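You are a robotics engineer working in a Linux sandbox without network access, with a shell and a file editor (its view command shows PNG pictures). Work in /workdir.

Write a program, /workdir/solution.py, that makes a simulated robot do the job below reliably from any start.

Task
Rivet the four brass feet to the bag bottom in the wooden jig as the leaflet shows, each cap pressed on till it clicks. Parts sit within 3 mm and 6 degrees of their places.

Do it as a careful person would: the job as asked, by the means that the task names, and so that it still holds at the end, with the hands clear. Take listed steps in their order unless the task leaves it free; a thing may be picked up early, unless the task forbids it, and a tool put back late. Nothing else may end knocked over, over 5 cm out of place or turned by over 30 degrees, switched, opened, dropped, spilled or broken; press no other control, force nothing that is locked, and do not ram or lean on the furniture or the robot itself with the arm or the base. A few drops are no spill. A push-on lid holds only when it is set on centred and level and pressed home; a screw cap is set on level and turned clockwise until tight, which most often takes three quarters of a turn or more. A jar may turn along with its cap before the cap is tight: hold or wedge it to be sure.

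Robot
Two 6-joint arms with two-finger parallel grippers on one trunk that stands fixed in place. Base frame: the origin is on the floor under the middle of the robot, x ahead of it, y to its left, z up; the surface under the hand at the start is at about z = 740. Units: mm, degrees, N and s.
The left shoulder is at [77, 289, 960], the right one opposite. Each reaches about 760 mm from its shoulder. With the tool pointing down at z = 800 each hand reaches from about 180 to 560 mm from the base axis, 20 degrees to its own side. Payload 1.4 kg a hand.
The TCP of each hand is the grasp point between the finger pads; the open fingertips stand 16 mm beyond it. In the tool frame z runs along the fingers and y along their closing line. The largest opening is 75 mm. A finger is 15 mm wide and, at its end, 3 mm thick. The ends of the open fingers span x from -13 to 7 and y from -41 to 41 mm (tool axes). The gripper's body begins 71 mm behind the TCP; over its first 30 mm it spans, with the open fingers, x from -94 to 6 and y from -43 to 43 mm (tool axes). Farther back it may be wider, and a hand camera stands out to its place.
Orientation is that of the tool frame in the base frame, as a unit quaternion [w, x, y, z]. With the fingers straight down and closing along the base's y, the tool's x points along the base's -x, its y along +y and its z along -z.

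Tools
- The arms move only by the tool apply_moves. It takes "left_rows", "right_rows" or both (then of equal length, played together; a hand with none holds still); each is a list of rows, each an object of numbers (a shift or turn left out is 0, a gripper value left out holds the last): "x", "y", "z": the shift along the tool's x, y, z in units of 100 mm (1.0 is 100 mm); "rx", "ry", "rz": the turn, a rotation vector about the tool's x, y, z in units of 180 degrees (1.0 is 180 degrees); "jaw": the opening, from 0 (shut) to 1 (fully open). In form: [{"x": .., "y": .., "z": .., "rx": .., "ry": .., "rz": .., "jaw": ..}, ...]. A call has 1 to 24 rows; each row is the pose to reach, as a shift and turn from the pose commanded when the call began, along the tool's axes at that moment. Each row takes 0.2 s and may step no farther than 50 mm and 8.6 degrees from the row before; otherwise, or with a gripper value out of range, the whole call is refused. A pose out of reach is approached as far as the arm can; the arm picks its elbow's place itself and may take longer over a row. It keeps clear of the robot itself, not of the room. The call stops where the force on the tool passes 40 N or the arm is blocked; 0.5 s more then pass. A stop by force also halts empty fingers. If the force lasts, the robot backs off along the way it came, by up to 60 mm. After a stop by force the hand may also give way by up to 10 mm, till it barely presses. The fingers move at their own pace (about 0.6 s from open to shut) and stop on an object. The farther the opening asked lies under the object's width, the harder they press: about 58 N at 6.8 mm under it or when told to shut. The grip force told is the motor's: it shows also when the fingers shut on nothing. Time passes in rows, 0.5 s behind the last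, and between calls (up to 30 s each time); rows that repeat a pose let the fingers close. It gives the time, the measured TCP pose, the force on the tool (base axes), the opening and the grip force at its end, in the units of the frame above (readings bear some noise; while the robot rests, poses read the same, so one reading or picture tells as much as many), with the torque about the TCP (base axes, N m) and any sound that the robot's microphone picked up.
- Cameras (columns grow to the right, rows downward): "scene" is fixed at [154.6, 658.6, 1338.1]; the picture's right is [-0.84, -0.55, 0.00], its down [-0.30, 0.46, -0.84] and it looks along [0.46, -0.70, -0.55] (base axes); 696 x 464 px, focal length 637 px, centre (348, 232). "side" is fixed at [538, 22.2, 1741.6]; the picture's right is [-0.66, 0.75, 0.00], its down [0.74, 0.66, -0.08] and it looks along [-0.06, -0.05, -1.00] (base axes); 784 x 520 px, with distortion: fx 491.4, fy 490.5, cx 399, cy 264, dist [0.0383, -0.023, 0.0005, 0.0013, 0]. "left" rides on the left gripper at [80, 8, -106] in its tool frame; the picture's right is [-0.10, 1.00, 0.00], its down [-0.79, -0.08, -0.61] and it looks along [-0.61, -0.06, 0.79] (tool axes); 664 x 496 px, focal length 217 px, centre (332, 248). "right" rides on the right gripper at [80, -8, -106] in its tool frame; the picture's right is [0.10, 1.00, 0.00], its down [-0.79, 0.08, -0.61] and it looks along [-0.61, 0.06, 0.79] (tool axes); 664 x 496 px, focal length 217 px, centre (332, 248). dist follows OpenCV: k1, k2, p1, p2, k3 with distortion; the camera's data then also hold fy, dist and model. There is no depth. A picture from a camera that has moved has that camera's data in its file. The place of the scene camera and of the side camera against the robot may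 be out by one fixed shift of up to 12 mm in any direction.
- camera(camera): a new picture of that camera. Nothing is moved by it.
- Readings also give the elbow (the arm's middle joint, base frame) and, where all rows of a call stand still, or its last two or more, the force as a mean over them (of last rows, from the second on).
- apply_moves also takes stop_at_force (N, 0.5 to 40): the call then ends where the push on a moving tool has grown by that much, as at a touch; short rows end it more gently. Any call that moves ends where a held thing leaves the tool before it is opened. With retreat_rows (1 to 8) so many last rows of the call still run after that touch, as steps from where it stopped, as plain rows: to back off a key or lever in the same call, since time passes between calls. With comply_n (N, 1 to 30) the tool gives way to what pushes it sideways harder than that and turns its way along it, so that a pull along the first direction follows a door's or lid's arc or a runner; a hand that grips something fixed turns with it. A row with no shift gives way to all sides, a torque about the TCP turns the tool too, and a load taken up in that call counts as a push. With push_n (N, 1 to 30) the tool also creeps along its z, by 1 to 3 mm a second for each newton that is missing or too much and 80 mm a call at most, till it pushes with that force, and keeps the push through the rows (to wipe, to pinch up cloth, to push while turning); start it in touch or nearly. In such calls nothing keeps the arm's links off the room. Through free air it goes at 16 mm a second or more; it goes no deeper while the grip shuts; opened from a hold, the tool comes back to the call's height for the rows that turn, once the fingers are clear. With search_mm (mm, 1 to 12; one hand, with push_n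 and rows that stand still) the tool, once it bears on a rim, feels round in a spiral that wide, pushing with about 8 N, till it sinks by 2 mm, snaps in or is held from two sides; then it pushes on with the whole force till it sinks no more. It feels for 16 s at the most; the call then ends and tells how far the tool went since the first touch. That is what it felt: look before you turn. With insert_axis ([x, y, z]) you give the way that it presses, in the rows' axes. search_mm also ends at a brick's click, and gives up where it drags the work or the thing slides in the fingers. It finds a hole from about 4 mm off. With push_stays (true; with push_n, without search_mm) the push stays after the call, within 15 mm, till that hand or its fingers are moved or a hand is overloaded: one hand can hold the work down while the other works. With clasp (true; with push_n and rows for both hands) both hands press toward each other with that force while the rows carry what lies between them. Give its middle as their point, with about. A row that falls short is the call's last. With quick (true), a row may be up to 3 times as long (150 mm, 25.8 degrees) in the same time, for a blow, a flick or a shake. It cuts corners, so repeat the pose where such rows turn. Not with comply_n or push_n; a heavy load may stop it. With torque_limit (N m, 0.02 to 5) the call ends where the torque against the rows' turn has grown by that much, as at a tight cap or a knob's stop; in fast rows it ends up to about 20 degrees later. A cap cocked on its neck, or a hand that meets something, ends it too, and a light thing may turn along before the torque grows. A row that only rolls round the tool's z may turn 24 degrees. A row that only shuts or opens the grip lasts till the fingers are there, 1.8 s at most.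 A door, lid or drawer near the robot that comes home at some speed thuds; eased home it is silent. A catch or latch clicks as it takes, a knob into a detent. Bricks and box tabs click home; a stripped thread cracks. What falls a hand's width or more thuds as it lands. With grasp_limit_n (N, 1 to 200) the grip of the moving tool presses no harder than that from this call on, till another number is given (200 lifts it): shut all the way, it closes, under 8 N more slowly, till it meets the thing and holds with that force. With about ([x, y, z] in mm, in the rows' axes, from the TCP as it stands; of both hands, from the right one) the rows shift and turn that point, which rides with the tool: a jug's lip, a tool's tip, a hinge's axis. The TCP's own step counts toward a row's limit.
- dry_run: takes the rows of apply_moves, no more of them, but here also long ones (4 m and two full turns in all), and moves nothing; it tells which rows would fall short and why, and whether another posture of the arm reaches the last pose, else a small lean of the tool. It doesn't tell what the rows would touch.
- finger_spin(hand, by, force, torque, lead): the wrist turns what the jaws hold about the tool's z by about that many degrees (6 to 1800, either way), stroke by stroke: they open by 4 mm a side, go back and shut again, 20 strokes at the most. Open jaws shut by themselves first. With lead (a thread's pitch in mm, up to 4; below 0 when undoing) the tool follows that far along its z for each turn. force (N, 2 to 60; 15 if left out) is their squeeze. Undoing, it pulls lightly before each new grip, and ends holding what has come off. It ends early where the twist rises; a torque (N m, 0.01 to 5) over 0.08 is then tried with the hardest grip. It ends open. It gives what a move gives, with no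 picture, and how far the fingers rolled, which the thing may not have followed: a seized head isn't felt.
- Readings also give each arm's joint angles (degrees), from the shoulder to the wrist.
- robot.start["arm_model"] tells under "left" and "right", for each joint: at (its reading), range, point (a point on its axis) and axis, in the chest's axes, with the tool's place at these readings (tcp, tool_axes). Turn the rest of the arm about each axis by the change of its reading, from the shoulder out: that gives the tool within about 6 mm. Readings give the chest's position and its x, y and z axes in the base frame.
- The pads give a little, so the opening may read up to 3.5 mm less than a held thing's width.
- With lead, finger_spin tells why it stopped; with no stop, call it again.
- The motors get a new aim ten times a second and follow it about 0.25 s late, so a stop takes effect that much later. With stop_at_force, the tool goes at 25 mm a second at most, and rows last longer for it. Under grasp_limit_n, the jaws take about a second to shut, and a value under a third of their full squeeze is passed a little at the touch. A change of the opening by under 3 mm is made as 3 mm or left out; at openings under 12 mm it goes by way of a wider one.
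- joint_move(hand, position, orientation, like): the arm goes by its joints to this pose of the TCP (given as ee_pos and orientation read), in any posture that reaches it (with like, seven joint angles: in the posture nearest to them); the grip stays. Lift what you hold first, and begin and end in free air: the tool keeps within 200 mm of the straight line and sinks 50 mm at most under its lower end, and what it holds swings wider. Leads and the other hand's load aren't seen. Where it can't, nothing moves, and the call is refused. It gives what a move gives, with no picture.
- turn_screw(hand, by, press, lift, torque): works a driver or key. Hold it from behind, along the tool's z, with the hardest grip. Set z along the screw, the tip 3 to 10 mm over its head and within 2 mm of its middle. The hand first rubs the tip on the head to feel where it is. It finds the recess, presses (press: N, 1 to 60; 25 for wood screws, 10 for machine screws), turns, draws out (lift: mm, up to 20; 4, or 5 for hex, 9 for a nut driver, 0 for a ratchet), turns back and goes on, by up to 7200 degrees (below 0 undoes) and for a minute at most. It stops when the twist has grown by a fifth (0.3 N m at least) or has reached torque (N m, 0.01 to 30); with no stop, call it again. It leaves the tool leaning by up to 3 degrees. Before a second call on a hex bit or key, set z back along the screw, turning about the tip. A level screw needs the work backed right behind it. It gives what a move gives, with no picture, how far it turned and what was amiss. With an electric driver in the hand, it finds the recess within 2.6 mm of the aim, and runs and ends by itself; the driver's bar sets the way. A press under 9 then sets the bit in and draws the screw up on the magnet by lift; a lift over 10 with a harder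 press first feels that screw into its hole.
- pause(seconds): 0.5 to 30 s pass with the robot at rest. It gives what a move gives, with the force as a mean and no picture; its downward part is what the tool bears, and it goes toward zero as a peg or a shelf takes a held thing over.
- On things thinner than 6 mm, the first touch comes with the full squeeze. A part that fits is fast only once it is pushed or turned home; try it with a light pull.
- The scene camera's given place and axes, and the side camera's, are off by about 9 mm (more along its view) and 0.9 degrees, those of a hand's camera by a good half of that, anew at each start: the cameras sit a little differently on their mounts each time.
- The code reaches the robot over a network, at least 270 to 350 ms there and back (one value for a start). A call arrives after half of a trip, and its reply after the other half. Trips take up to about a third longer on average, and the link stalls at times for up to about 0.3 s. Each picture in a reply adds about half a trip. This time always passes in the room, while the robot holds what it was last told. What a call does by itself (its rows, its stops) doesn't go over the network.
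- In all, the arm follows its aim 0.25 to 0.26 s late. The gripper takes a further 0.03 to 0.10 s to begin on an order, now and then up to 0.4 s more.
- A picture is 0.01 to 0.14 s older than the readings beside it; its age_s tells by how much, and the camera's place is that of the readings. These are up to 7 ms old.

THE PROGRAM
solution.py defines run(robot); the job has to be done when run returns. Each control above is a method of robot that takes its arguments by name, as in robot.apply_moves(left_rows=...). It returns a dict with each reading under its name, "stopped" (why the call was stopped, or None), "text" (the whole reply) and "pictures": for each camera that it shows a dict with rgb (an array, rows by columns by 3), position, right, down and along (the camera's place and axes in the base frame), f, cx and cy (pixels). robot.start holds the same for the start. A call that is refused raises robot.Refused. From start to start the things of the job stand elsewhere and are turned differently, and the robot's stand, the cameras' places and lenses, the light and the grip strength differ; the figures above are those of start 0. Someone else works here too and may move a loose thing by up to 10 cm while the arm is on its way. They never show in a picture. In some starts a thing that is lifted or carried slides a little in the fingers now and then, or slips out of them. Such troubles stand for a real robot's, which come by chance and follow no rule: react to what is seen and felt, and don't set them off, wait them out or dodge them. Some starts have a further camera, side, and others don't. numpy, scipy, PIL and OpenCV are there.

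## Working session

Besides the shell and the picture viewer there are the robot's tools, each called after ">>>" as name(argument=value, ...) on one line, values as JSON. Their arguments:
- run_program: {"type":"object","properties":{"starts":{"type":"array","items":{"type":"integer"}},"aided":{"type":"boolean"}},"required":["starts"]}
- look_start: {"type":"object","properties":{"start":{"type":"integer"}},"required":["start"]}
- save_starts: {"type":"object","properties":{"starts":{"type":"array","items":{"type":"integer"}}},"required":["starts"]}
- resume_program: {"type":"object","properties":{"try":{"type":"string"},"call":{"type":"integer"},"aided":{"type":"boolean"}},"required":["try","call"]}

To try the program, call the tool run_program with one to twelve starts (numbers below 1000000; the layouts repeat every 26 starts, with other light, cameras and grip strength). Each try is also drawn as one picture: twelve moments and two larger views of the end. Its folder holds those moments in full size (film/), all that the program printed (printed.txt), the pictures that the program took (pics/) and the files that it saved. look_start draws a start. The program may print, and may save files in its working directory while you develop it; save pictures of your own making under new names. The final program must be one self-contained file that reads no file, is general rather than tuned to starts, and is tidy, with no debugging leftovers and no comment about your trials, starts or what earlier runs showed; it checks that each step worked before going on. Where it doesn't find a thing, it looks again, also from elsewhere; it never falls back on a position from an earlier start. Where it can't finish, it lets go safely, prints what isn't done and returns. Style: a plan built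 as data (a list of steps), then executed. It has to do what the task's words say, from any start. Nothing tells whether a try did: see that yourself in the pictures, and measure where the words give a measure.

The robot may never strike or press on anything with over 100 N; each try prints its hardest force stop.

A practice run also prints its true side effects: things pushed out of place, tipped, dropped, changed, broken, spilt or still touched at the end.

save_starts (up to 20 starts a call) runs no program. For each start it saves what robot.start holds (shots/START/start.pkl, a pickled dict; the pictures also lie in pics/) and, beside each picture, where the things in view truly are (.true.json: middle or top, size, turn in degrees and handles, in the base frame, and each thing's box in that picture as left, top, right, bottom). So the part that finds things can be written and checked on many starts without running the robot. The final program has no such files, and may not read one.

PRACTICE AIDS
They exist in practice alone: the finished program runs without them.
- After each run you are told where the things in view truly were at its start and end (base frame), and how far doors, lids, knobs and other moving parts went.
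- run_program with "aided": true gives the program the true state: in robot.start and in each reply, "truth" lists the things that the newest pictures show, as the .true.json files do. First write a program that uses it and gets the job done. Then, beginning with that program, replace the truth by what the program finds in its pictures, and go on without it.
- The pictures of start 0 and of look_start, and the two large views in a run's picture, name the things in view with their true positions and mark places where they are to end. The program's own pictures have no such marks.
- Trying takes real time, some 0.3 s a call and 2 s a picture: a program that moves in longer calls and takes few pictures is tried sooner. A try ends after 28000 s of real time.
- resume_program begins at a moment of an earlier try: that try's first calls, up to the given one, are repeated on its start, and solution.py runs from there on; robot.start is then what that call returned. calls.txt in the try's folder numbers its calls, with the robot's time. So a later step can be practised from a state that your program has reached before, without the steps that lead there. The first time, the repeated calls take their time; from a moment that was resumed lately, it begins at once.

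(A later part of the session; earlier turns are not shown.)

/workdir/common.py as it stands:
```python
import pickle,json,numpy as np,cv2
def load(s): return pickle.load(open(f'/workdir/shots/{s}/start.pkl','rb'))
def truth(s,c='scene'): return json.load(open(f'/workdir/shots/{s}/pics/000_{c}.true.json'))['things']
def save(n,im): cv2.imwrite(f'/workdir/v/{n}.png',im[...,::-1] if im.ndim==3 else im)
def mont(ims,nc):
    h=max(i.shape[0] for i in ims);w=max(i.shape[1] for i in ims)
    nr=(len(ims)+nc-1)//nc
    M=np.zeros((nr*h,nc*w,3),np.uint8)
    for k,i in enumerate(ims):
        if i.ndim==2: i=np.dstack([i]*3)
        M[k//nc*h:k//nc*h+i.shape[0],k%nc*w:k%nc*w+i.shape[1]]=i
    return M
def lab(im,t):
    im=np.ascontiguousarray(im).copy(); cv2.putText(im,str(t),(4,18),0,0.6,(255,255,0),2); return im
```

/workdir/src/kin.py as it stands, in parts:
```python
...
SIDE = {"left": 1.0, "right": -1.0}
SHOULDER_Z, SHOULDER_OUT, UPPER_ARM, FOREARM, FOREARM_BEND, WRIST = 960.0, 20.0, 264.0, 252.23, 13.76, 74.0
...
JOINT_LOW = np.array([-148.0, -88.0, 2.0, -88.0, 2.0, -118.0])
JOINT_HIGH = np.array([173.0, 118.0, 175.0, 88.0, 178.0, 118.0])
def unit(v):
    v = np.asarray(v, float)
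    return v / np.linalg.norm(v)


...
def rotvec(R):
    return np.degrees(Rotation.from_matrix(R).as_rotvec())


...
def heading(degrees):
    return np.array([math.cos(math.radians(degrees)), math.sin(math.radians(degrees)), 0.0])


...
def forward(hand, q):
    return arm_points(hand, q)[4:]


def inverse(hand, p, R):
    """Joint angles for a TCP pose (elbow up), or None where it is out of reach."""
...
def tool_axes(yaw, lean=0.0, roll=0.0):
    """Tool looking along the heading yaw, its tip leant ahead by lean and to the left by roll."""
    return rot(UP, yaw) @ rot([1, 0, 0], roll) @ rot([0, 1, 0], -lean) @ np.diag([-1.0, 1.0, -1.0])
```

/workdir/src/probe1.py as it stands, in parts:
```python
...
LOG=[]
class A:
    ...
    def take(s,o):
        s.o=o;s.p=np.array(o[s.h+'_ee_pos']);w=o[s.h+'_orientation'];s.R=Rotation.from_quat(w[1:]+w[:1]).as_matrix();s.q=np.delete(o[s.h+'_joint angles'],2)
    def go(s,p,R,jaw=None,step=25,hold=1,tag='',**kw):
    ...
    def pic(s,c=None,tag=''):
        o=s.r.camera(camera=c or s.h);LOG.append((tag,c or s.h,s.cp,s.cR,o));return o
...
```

View /workdir/v/a.png

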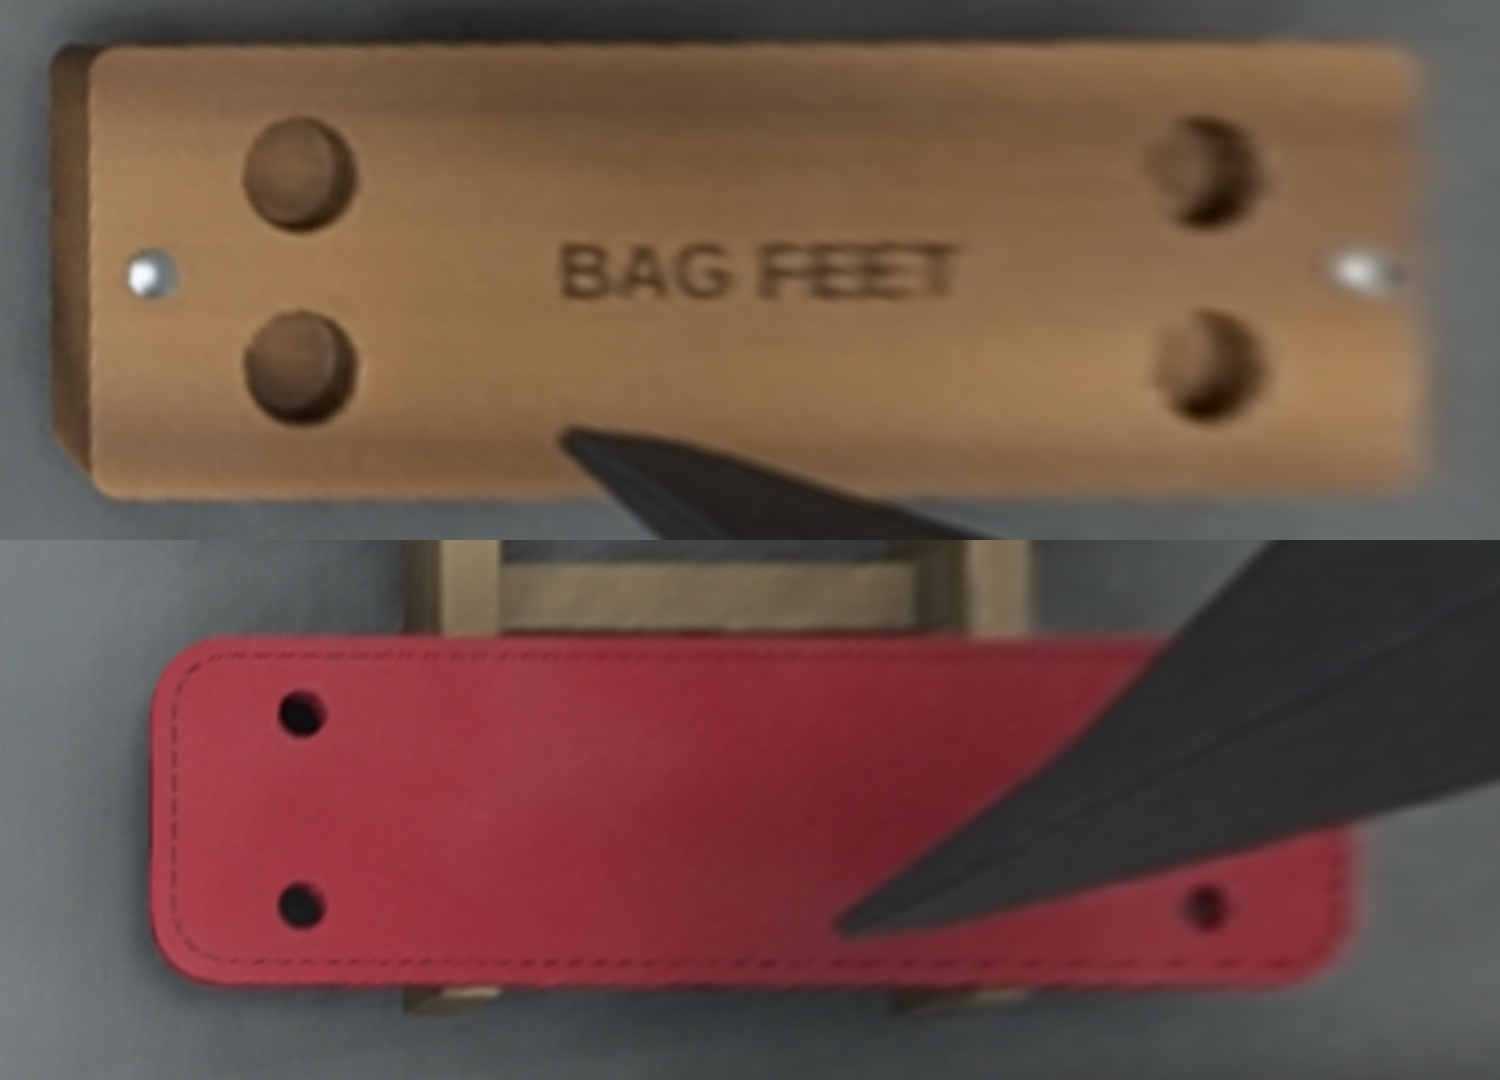

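```bash
cd /workdir; cat > lay.py <<'E'
from common import *
def layout(i):
  T={}
  for c in ['scene','side','left','right']:
    for t in truth(i,c): T[(t['name'],tuple(t['centre']))]=t
  d={}
  for (n,c),t in T.items(): d.setdefault(n,[]).append(t)
  return d
E
cat > reach.py <<'E'
from lay import *
exec(open('src/kin.py').read())
np.set_printoptions(precision=0,suppress=True,linewidth=200)
def hull(w):
    P=[]
    for s in (1,-1):
        y=s*w/2
        P+=[(-8,y,16),(7,y,16),(-8,y+3*s,16),(7,y+3*s,16),(-100,y,-62),(-100,y+20*s,-62),(6,y+30*s,-62),(-94,43*s,-71),(-94,43*s,-101)]
    return np.array(P,float)
CAM=np.array([92,0,-122.])
def ok(h,p,R,bend=22):
    q=inverse(h,p,R)
    return q is not None and q[2]>FOREARM_BEND+bend and (q>JOINT_LOW+3).all() and (q<JOINT_HIGH-3).all()
if __name__=='__main__':
 for i in range(26):
  d=layout(i);out=[]
  for n in ['red bottom panel','bottom stiffener']:
    t=d[n][0];c=np.array(t['centre']);best=None
    for h in SIDE:
      for yaw in (t['yaw'],t['yaw']+180):
        for s in (-25,0,25):
          for lean in range(-35,41,5):
            for roll in range(0,40,2):
              R=tool_axes(yaw,lean,roll*(1 if yaw<0 else -1));p=c+s*heading(yaw)-R[:,2]*8
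              cost=roll*3+abs(lean)+abs(s)*.3
              if (best is None or cost<best[0]) and ok(h,p,R): best=(cost,h,int(yaw),s,lean,roll)
    out.append((c[:2],best and best[1:]))
  print(i,out)
E
python3 reach.py
```

```text
0 [(array([615.,  68.]), ('left', 83, 0, 0, 16)), (array([701.,  57.]), ('left', 83, 0, 0, 38))]
1 [(array([556.,  90.]), ('left', 87, 0, -5, 0)), (array([643.,  85.]), ('left', 87, 0, -5, 20))]
2 [(array([609.,  17.]), ('left', 88, 0, -10, 16)), (array([696.,  14.]), ('left', 88, 25, -5, 38))]
3 [(array([560., -20.]), ('right', -90, 0, -20, 0)), (array([647., -20.]), ('right', -90, 0, -5, 26))]
4 [(array([554.,  69.]), ('left', 91, 0, -5, 0)), (array([641.,  71.]), ('left', 91, 0, -10, 18))]
5 [(array([562.,  -4.]), ('left', 82, 0, -5, 10)), (array([648., -16.]), ('right', -98, 25, -20, 16))]
6 [(array([561., -23.]), ('right', -94, 25, -10, 0)), (array([648., -29.]), ('right', -94, 25, -10, 20))]
7 [(array([545., -16.]), ('right', -91, 0, -10, 0)), (array([632., -17.]), ('right', -91, 25, -10, 18))]
8 [(array([548., -38.]), ('right', -92, 0, -5, 0)), (array([635., -40.]), ('right', -92, 25, -5, 18))]
9 [(array([559., 197.]), ('left', -90, 0, 0, 0)), (array([646., 197.]), ('left', 90, 0, 0, 16))]
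10 [(array([557., -22.]), ('right', -82, 0, -5, 6)), (array([643., -10.]), ('right', -82, 0, 0, 28))]
11 [(array([555.,  39.]), ('left', 93, 0, -10, 0)), (array([642.,  44.]), ('left', 93, 0, -10, 20))]
12 [(array([ 606., -120.]), ('right', -96, 0, -15, 4)), (array([ 692., -128.]), ('right', -96, 0, -5, 28))]
13 [(array([ 553., -132.]), ('right', -92, 0, 0, 0)), (array([ 639., -135.]), ('right', -92, 0, 0, 16))]
14 [(array([618.,  -2.]), ('right', -93, 25, -20, 12)), (array([705.,  -7.]), ('right', -93, 25, -15, 38))]
15 [(array([578.,  79.]), ('left', 87, 0, 0, 6)), (array([665.,  75.]), ('left', 87, 0, -5, 26))]
16 [(array([574., -32.]), ('right', -87, 0, -10, 6)), (array([661., -28.]), ('right', -87, 25, 0, 28))]
17 [(array([ 610., -120.]), ('right', -90, 0, 0, 10)), (array([ 697., -120.]), ('right', -90, 0, 0, 32))]
18 [(array([560., -20.]), ('right', -90, 0, -20, 0)), (array([647., -20.]), ('right', -90, 0, -5, 26))]
19 [(array([555., -34.]), ('right', -92, 0, -10, 0)), (array([642., -37.]), ('right', -92, 25, -5, 20))]
20 [(array([ 557., -116.]), ('right', -90, 0, 0, 0)), (array([ 644., -116.]), ('right', -90, 0, -5, 18))]
21 [(array([560., -70.]), ('right', -90, 0, -10, 0)), (array([647., -70.]), ('right', -90, 0, -10, 20))]
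22 [(array([561., -11.]), ('right', -94, 25, -15, 0)), (array([648., -18.]), ('right', -94, 0, -10, 24))]
23 [(array([606.,  -6.]), ('right', -91, 0, -20, 12)), (array([693.,  -7.]), ('right', -91, 25, -10, 36))]
24 [(array([560., -20.]), ('right', -90, 0, -20, 0)), (array([647., -20.]), ('right', -90, 0, -5, 26))]
25 [(array([547.,  26.]), ('left', 92, 0, -10, 0)), (array([634.,  30.]), ('left', 92, 0, -15, 18))]
```

```bash
cd /workdir; cat >> src/probe1.py <<'E'
def jgo(s,p,R,jaw=None,tag=''):
    q0=inverse(s.h,s.cp,s.cR);q1=inverse(s.h,np.array(p,float),R)
    if jaw is not None:s.jaw=jaw
    n=int(max(2,np.abs(q1-q0).max()/4,np.linalg.norm(p-s.cp)/25))
    path=[forward(s.h,q0+(q1-q0)*k/n) for k in range(1,n+1)]+[(p,R)]
    while path:
        part,path=path[:20],path[20:]
        rows=[dict(zip(['x','y','z','rx','ry','rz','jaw'],map(float,[*(s.cR.T@(a-s.cp)/100),*(rotvec(s.cR.T@b)/180),s.jaw]))) for a,b in part]
        o=s.r.apply_moves(**{s.h+'_rows':rows});s.take(o);s.cp,s.cR=part[-1]
        if o['stopped']: print('STOP',o['stopped'])
    LOG.append((tag,s.h,p,R,o))
A.jgo=jgo
def okq(q,bend=22): return q is not None and q[2]>FOREARM_BEND+bend and (q>JOINT_LOW+4).all() and (q<JOINT_HIGH-4).all()
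E
cat src/kin.py src/probe1.py > solution.py; cat >> solution.py <<'E'
def run(robot):
    arms={h:A(robot,h) for h in SIDE}
    red=[t for t in robot.start['truth'] if t['name']=='red bottom panel'][0]
    jig=np.array(red['centre'])-[97,0,0]
    rng=np.random.default_rng(1)
    park=lambda h:(np.array([300,430*SIDE[h],930.]),tool_axes(10*SIDE[h],0))
    for h in SIDE: arms[h].jgo(*park(h))
    for h,a in arms.items():
        for j in [1,.6,.3,0]:
            a.go(a.cp,a.cR,jaw=j,hold=3,tag='jaw');a.pic(tag='jaw')
        poses=[]
        while len(poses)<18:
            yaw=rng.uniform(-115,115);lean=rng.uniform(-25,40);p=jig+[rng.uniform(-70,70),rng.uniform(-90,90),rng.uniform(65,120)]
            R=tool_axes(yaw,lean,rng.normal()*5);q=inverse(h,p,R)
            if not okq(q): continue
            v=(jig-(p+R@[80,0,-106]))@R
            if unit(v)@[-.61,0,.79]<.85 or unit(v)@[-.79,0,-.61]>0.0: continue
            poses.append((q[5],p,R))
        poses.sort(key=lambda t:t[0])
        for k,(_,p,R) in enumerate(poses):
            a.jgo(p,R,jaw=1,tag='cal');a.pic(tag='cal')
            if k%6==3:
                for d in ([0,4,0],[0,-4,0]):
                    a.go(p+d,R,tag='cal');a.pic(tag='cal')
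        a.jgo(*park(h))
    a=arms['left']
    print(robot.dry_run(left_rows=[{'x':0.0}]))
    print(robot.dry_run(left_rows=[{'x':-30.0}])['text'])
    for d in ([0,0,0],[3,0,0],[50,0,-30]):
        q=Rotation.from_matrix(a.cR).as_quat()
        o=robot.joint_move(hand='left',position=list(map(float,a.cp+d)),orientation=list(map(float,np.roll(q,1))));print(a.cp+d,o['text'][:330])
    pickle.dump(LOG,open('log.pkl','wb'))
E
```

```text
(no output)
```

>>> run_program(starts=[0,7,11], aided=true)

```text
start 0: the program crashed; ended at 174 s after 120 calls; force stops 0; side effects: none; picture: runs/004_start0/film.png
truly, at the start (base frame, mm): red bottom panel middle [615.0, 68.0, 755.0], turned -97.0 degrees; bottom stiffener middle [701.0, 57.0, 756.0], turned -97.0 degrees; brass bag foot middle [396.0, 170.0, 754.0], turned -100.0 degrees; brass bag foot middle [680.0, 262.0, 754.0], turned 159.0 degrees; brass bag foot middle [433.0, -18.0, 754.0], turned 15.0 degrees; brass bag foot middle [519.0, 200.0, 754.0], turned 34.0 degrees; rivet cap middle [339.0, -3.0, 746.0], turned -67.0 degrees; rivet cap middle [567.0, -191.0, 746.0], turned -108.0 degrees; rivet cap middle [503.0, -270.0, 746.0], turned -178.0 degrees; rivet cap middle [439.0, 118.0, 746.0], turned -165.0 degrees; black cord lock plunger middle [510.0, 387.0, 763.0], turned -90.0 degrees; panel rest middle [659.0, 62.0, 747.0], turned -97.0 degrees; teal cord lock plunger middle [570.0, 387.0, 763.0], turned -90.0 degrees; cord lock spring middle [510.0, 443.0, 755.0], turned -90.0 degrees
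truly, at the end (base frame, mm): red bottom panel middle [615.0, 68.0, 755.0], turned -97.0 degrees; bottom stiffener middle [701.0, 57.0, 756.0], turned -97.0 degrees; brass bag foot middle [396.0, 170.0, 754.0], turned -100.0 degrees; brass bag foot middle [680.0, 262.0, 754.0], turned 159.0 degrees; brass bag foot middle [433.0, -18.0, 754.0], turned 15.0 degrees; brass bag foot middle [519.0, 200.0, 754.0], turned 34.0 degrees; rivet cap middle [339.0, -3.0, 746.0], turned -67.0 degrees; rivet cap middle [567.0, -191.0, 746.0], turned -108.0 degrees; rivet cap middle [503.0, -270.0, 746.0], turned -178.0 degrees; rivet cap middle [439.0, 118.0, 746.0], turned -165.0 degrees; black cord lock plunger middle [510.0, 387.0, 763.0], turned -90.0 degrees; cord lock spring middle [510.0, 443.0, 755.0], turned -90.0 degrees; teal cord lock plunger middle [570.0, 387.0, 763.0], turned -90.0 degrees; cord lock spring middle [570.0, 443.0, 755.0], turned -90.0 degrees; spring block middle [570.0, 415.0, 746.0], turned -90.0 degrees; red cord lock plunger middle [630.0, 387.0, 763.0], turned -90.0 degrees
 [680.0, 262.0, 754.0], 'size': [18.0, 18.0, 29.0], 'yaw': 159.0, 'tilt': 0, 'foot_top_z': [740.0, 769.0]}, {'name': 'brass bag foot', 'centre': [433.0, -18.0, 754.0], 'size': [18.0, 18.0, 29.0], 'yaw': 15.0, 'tilt': 0, 'foot_top_z': [740.0, 769.0]}, {'name': 'brass bag foot', 'centre': [519.0, 200.0, 754.0], 'size': [18.0, 18.0, 29.0], 'yaw': 34.0, 'tilt': 0, 'foot_top_z': [740.0, 769.0]}, {'name': 'rivet cap', 'centre': [339.0, -3.0, 746.0], 'size': [16.0, 16.0, 12.0], 'yaw': -67.0, 'tilt': 0, 'foot_top_z': [740.0, 752.0]}, {'name': 'rivet cap', 'centre': [567.0, -191.0, 746.0], 'size': [16.0, 16.0, 12.0], 'yaw': -108.0, 'tilt': 0, 'foot_top_z': [740.0, 752.0]}, {'name': 'rivet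 cap', 'centre': [503.0, -270.0, 746.0], 'size': [16.0, 16.0, 12.0], 'yaw': -178.0, 'tilt': 0, 'foot_top_z': [740.0, 752.0]}, {'name': 'rivet cap', 'centre': [439.0, 118.0, 746.0], 'size': [16.0, 16.0, 12.0], 'yaw': -165.0, 'tilt': 0, 'foot_top_z': [740.0, 752.0]}, {'name': 'black cord lock plunger', 'centre': [510.0, 387.0, 763.0], 'size': [20.0, 20.0, 30.0], 'yaw': -90.0, 'tilt': 0, 'foot_top_z': [748.0, 778.0]}, {'name': 'cord lock spring', 'centre': [510.0, 443.0, 755.0], 'size': [12.0, 12.0, 14.0], 'yaw': -90.0, 'tilt': 0, 'foot_top_z': [748.0, 762.0]}, {'name': 'teal cord lock plunger', 'centre': [570.0, 387.0, 763.0], 'size': [20.0, 20.0, 30.0], 'yaw': -90.0, 'tilt': 0, 'foot_top_z': [748.0, 778.0]}, {'name': 'cord lock spring', 'centre': [570.0, 443.0, 755.0], 'size': [12.0, 12.0, 14.0], 'yaw': -90.0, 'tilt': 0, 'foot_top_z': [748.0, 762.0]}, {'name': 'spring block', 'centre': [570.0, 415.0, 746.0], 'size': [124.0, 180.0, 12.0], 'yaw': -90.0, 'tilt': 0, 'foot_top_z': [740.0, 752.0]}, {'name': 'red cord lock plunger', 'centre': [630.0, 387.0, 763.0], 'size': [20.0, 20.0, 30.0], 'yaw': -90.0, 'tilt': 0, 'foot_top_z': [748.0, 778.0]}], 'pictures': {}}
Traceback (most recent call last):
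  File "solution.py", line 147, in run
    print(robot.dry_run(left_rows=[{'x':-30.0}])['text'])
          ~~~~~~~~~~~~~^^^^^^^^^^^^^^^^^^^^^^^^^
Refused: -30.0 is not a number from -15 to 15

start 7: the program crashed; ended at 166 s after 120 calls; force stops 0; side effects: none; picture: runs/004_start7/film.png
truly, at the start (base frame, mm): red bottom panel middle [545.0, -16.0, 755.0], turned -91.0 degrees; bottom stiffener middle [632.0, -17.0, 756.0], turned -91.0 degrees; brass bag foot middle [500.0, 265.0, 754.0], turned 12.0 degrees; brass bag foot middle [311.0, 65.0, 754.0], turned -176.0 degrees; brass bag foot middle [367.0, -29.0, 754.0], turned 152.0 degrees; brass bag foot middle [572.0, 145.0, 754.0], turned -158.0 degrees; rivet cap middle [540.0, -192.0, 746.0], turned 66.0 degrees; rivet cap middle [667.0, -240.0, 746.0], turned -32.0 degrees; rivet cap middle [396.0, -224.0, 746.0], turned -10.0 degrees; rivet cap middle [306.0, -25.0, 746.0], turned -21.0 degrees; black cord lock plunger middle [460.0, 337.0, 763.0], turned -90.0 degrees; teal cord lock plunger middle [520.0, 337.0, 763.0], turned -90.0 degrees; panel rest middle [590.0, -17.0, 747.0], turned -91.0 degrees; cord lock spring middle [460.0, 393.0, 755.0], turned -90.0 degrees; spring block middle [520.0, 365.0, 746.0], turned -90.0 degrees; red cord lock plunger middle [580.0, 337.0, 763.0], turned -90.0 degrees
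truly, at the end (base frame, mm): red bottom panel middle [545.0, -16.0, 755.0], turned -91.0 degrees; bottom stiffener middle [632.0, -17.0, 756.0], turned -91.0 degrees; brass bag foot middle [500.0, 265.0, 754.0], turned 12.0 degrees; brass bag foot middle [311.0, 65.0, 754.0], turned -176.0 degrees; brass bag foot middle [367.0, -29.0, 754.0], turned 152.0 degrees; brass bag foot middle [572.0, 145.0, 754.0], turned -158.0 degrees; rivet cap middle [540.0, -192.0, 746.0], turned 66.0 degrees; rivet cap middle [667.0, -240.0, 746.0], turned -32.0 degrees; rivet cap middle [396.0, -224.0, 746.0], turned -10.0 degrees; rivet cap middle [306.0, -25.0, 746.0], turned -21.0 degrees; black cord lock plunger middle [460.0, 337.0, 763.0], turned -90.0 degrees; teal cord lock plunger middle [520.0, 337.0, 763.0], turned -90.0 degrees; spring block middle [520.0, 365.0, 746.0], turned -90.0 degrees; barrel block middle [520.0, 755.0, 746.0], turned -90.0 degrees
', 'centre': [632.0, -17.0, 756.0], 'size': [184.0, 50.0, 4.0], 'yaw': -91.0, 'tilt': 0, 'foot_top_z': [754.0, 758.0]}, {'name': 'brass bag foot', 'centre': [500.0, 265.0, 754.0], 'size': [18.0, 18.0, 29.0], 'yaw': 12.0, 'tilt': 0, 'foot_top_z': [740.0, 769.0]}, {'name': 'brass bag foot', 'centre': [311.0, 65.0, 754.0], 'size': [18.0, 18.0, 29.0], 'yaw': -176.0, 'tilt': 0, 'foot_top_z': [740.0, 769.0]}, {'name': 'brass bag foot', 'centre': [367.0, -29.0, 754.0], 'size': [18.0, 18.0, 29.0], 'yaw': 152.0, 'tilt': 0, 'foot_top_z': [740.0, 769.0]}, {'name': 'brass bag foot', 'centre': [572.0, 145.0, 754.0], 'size': [18.0, 18.0, 29.0], 'yaw': -158.0, 'tilt': 0, 'foot_top_z': [740.0, 769.0]}, {'name': 'rivet cap', 'centre': [540.0, -192.0, 746.0], 'size': [16.0, 16.0, 12.0], 'yaw': 66.0, 'tilt': 0, 'foot_top_z': [740.0, 752.0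]}, {'name': 'rivet cap', 'centre': [667.0, -240.0, 746.0], 'size': [16.0, 16.0, 12.0], 'yaw': -32.0, 'tilt': 0, 'foot_top_z': [740.0, 752.0]}, {'name': 'rivet cap', 'centre': [396.0, -224.0, 746.0], 'size': [16.0, 16.0, 12.0], 'yaw': -10.0, 'tilt': 0, 'foot_top_z': [740.0, 752.0]}, {'name': 'rivet cap', 'centre': [306.0, -25.0, 746.0], 'size': [16.0, 16.0, 12.0], 'yaw': -21.0, 'tilt': 0, 'foot_top_z': [740.0, 752.0]}, {'name': 'black cord lock plunger', 'centre': [460.0, 337.0, 763.0], 'size': [20.0, 20.0, 30.0], 'yaw': -90.0, 'tilt': 0, 'foot_top_z': [748.0, 778.0]}, {'name': 'teal cord lock plunger', 'centre': [520.0, 337.0, 763.0], 'size': [20.0, 20.0, 30.0], 'yaw': -90.0, 'tilt': 0, 'foot_top_z': [748.0, 778.0]}, {'name': 'spring block', 'centre': [520.0, 365.0, 746.0], 'size': [124.0, 180.0, 12.0], 'yaw': -90.0, 'tilt': 0, 'foot_top_z': [740.0, 752.0]}, {'name': 'barrel block', 'centre': [520.0, 755.0, 746.0], 'size': [62.0, 180.0, 12.0], 'yaw': -90.0, 'tilt': 0, 'foot_top_z': [740.0, 752.0]}], 'pictures': {}}
Traceback (most recent call last):
  File "solution.py", line 147, in run
    print(robot.dry_run(left_rows=[{'x':-30.0}])['text'])
          ~~~~~~~~~~~~~^^^^^^^^^^^^^^^^^^^^^^^^^
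Refused: -30.0 is not a number from -15 to 15

start 11: the program crashed; ended at 159 s after 120 calls; force stops 0; side effects: none; picture: runs/004_start11/film.png
truly, at the start (base frame, mm): red bottom panel middle [555.0, 39.0, 755.0], turned -87.0 degrees; bottom stiffener middle [642.0, 44.0, 756.0], turned -87.0 degrees; brass bag foot middle [502.0, 248.0, 754.0], turned 172.0 degrees; brass bag foot middle [485.0, 175.0, 754.0], turned -180.0 degrees; brass bag foot middle [372.0, 71.0, 754.0], turned 91.0 degrees; brass bag foot middle [649.0, 228.0, 754.0], turned -90.0 degrees; rivet cap middle [629.0, -209.0, 746.0], turned 106.0 degrees; rivet cap middle [484.0, -105.0, 746.0], turned -101.0 degrees; rivet cap middle [497.0, -181.0, 746.0], turned 119.0 degrees; rivet cap middle [382.0, 15.0, 746.0], turned 31.0 degrees; black cord lock plunger middle [460.0, 387.0, 763.0], turned -90.0 degrees; teal cord lock plunger middle [520.0, 387.0, 763.0], turned -90.0 degrees; panel rest middle [600.0, 41.0, 747.0], turned -87.0 degrees; cord lock spring middle [460.0, 443.0, 755.0], turned -90.0 degrees; spring block middle [520.0, 415.0, 746.0], turned -90.0 degrees; red cord lock plunger middle [580.0, 387.0, 763.0], turned -90.0 degrees
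truly, at the end (base frame, mm): red bottom panel middle [555.0, 39.0, 755.0], turned -87.0 degrees; bottom stiffener middle [642.0, 44.0, 756.0], turned -87.0 degrees; brass bag foot middle [502.0, 248.0, 754.0], turned 172.0 degrees; brass bag foot middle [485.0, 175.0, 754.0], turned -180.0 degrees; brass bag foot middle [372.0, 71.0, 754.0], turned 91.0 degrees; brass bag foot middle [649.0, 228.0, 754.0], turned -90.0 degrees; rivet cap middle [629.0, -209.0, 746.0], turned 106.0 degrees; rivet cap middle [484.0, -105.0, 746.0], turned -101.0 degrees; rivet cap middle [497.0, -181.0, 746.0], turned 119.0 degrees; rivet cap middle [382.0, 15.0, 746.0], turned 31.0 degrees; spring block middle [520.0, 415.0, 746.0], turned -90.0 degrees; red cord lock plunger middle [580.0, 387.0, 763.0], turned -90.0 degrees; cord lock spring middle [580.0, 443.0, 755.0], turned -90.0 degrees
om panel', 'centre': [555.0, 39.0, 755.0], 'size': [200.0, 58.0, 3.0], 'yaw': -87.0, 'tilt': 0, 'foot_top_z': [754.0, 757.0]}, {'name': 'bottom stiffener', 'centre': [642.0, 44.0, 756.0], 'size': [184.0, 50.0, 4.0], 'yaw': -87.0, 'tilt': 0, 'foot_top_z': [754.0, 758.0]}, {'name': 'brass bag foot', 'centre': [502.0, 248.0, 754.0], 'size': [18.0, 18.0, 29.0], 'yaw': 172.0, 'tilt': 0, 'foot_top_z': [740.0, 769.0]}, {'name': 'brass bag foot', 'centre': [485.0, 175.0, 754.0], 'size': [18.0, 18.0, 29.0], 'yaw': -180.0, 'tilt': 0, 'foot_top_z': [740.0, 769.0]}, {'name': 'brass bag foot', 'centre': [372.0, 71.0, 754.0], 'size': [18.0, 18.0, 29.0], 'yaw': 91.0, 'tilt': 0, 'foot_top_z': [740.0, 769.0]}, {'name': 'brass bag foot', 'centre': [649.0, 228.0, 754.0], 'size': [18.0, 18.0, 29.0], 'yaw': -90.0, 'tilt': 0, 'foot_top_z': [740.0, 769.0]}, {'name': 'rivet cap', 'centre': [629.0, -209.0, 746.0], 'size':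 [16.0, 16.0, 12.0], 'yaw': 106.0, 'tilt': 0, 'foot_top_z': [740.0, 752.0]}, {'name': 'rivet cap', 'centre': [484.0, -105.0, 746.0], 'size': [16.0, 16.0, 12.0], 'yaw': -101.0, 'tilt': 0, 'foot_top_z': [740.0, 752.0]}, {'name': 'rivet cap', 'centre': [497.0, -181.0, 746.0], 'size': [16.0, 16.0, 12.0], 'yaw': 119.0, 'tilt': 0, 'foot_top_z': [740.0, 752.0]}, {'name': 'rivet cap', 'centre': [382.0, 15.0, 746.0], 'size': [16.0, 16.0, 12.0], 'yaw': 31.0, 'tilt': 0, 'foot_top_z': [740.0, 752.0]}, {'name': 'spring block', 'centre': [520.0, 415.0, 746.0], 'size': [124.0, 180.0, 12.0], 'yaw': -90.0, 'tilt': 0, 'foot_top_z': [740.0, 752.0]}, {'name': 'red cord lock plunger', 'centre': [580.0, 387.0, 763.0], 'size': [20.0, 20.0, 30.0], 'yaw': -90.0, 'tilt': 0, 'foot_top_z': [748.0, 778.0]}, {'name': 'cord lock spring', 'centre': [580.0, 443.0, 755.0], 'size': [12.0, 12.0, 14.0], 'yaw': -90.0, 'tilt': 0, 'foot_top_z': [748.0, 762.0]}], 'pictures': {}}
Traceback (most recent call last):
  File "solution.py", line 147, in run
    print(robot.dry_run(left_rows=[{'x':-30.0}])['text'])
          ~~~~~~~~~~~~~^^^^^^^^^^^^^^^^^^^^^^^^^
Refused: -30.0 is not a number from -15 to 15
```

```bash
cd /workdir; cat > dev.py <<'E'
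from lay import *
import glob,os,re,sys,time
np.set_printoptions(precision=2,suppress=True,linewidth=200)
def runpics(run):
    out=[]
    for f in sorted(glob.glob(f'/workdir/runs/{run}/pics/*.json')):
        if 'true' in f: continue
        c=json.load(open(f))
        for k in ('position','right','down','along','dist'):
            if k in c: c[k]=np.array(c[k],float)
        c['rgb']=cv2.imread(f[:-4]+'png')[...,::-1].copy();c['name']=os.path.basename(f)[:-5];c['cam']=c['name'].split('_')[1]
        out.append(c)
    return out
def zoom(im,b,f): return cv2.resize(im[b[1]:b[3],b[0]:b[2]],None,fx=f,fy=f,interpolation=cv2.INTER_CUBIC)
def dots(im,uv,b,f,col=(0,255,0),r=1):
    for p in np.asarray(uv).reshape(-1,2):
        if np.all(np.abs(p)<5000): cv2.circle(im,(int(((p[0]-b[0]+.5)*f-.5)*16),int(((p[1]-b[1]+.5)*f-.5)*16)),int(r*16),col,-1,cv2.LINE_AA,4)
    return im
E
python3 -c "
from dev import *
P=runpics('004_start7')
print(len(P),[p['name'] for p in P][:12])
save('a',mont([cv2.resize(p['rgb'],None,fx=.5,fy=.5,interpolation=cv2.INTER_AREA) for p in P[8:32]],6))
ims=[]
for h in ['left','right']:
  m=np.mean([load(i)['pictures'][h]['rgb'].astype(float) for i in range(26)],0).astype(np.uint8)
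  ims.append(zoom(m,(160,190,520,430),2.7))
for k in (4,7): ims.append(zoom((255*(P[k]['rgb']/255)**.6).astype(np.uint8),(160,190,520,430),2.7))
save('b',mont(ims,2))
"
```

```text
60 ['000_left', '000_right', '000_scene', '000_side', '005_left', '007_left', '010_left', '012_left', '015_left', '017_left', '019_left', '022_left']
```

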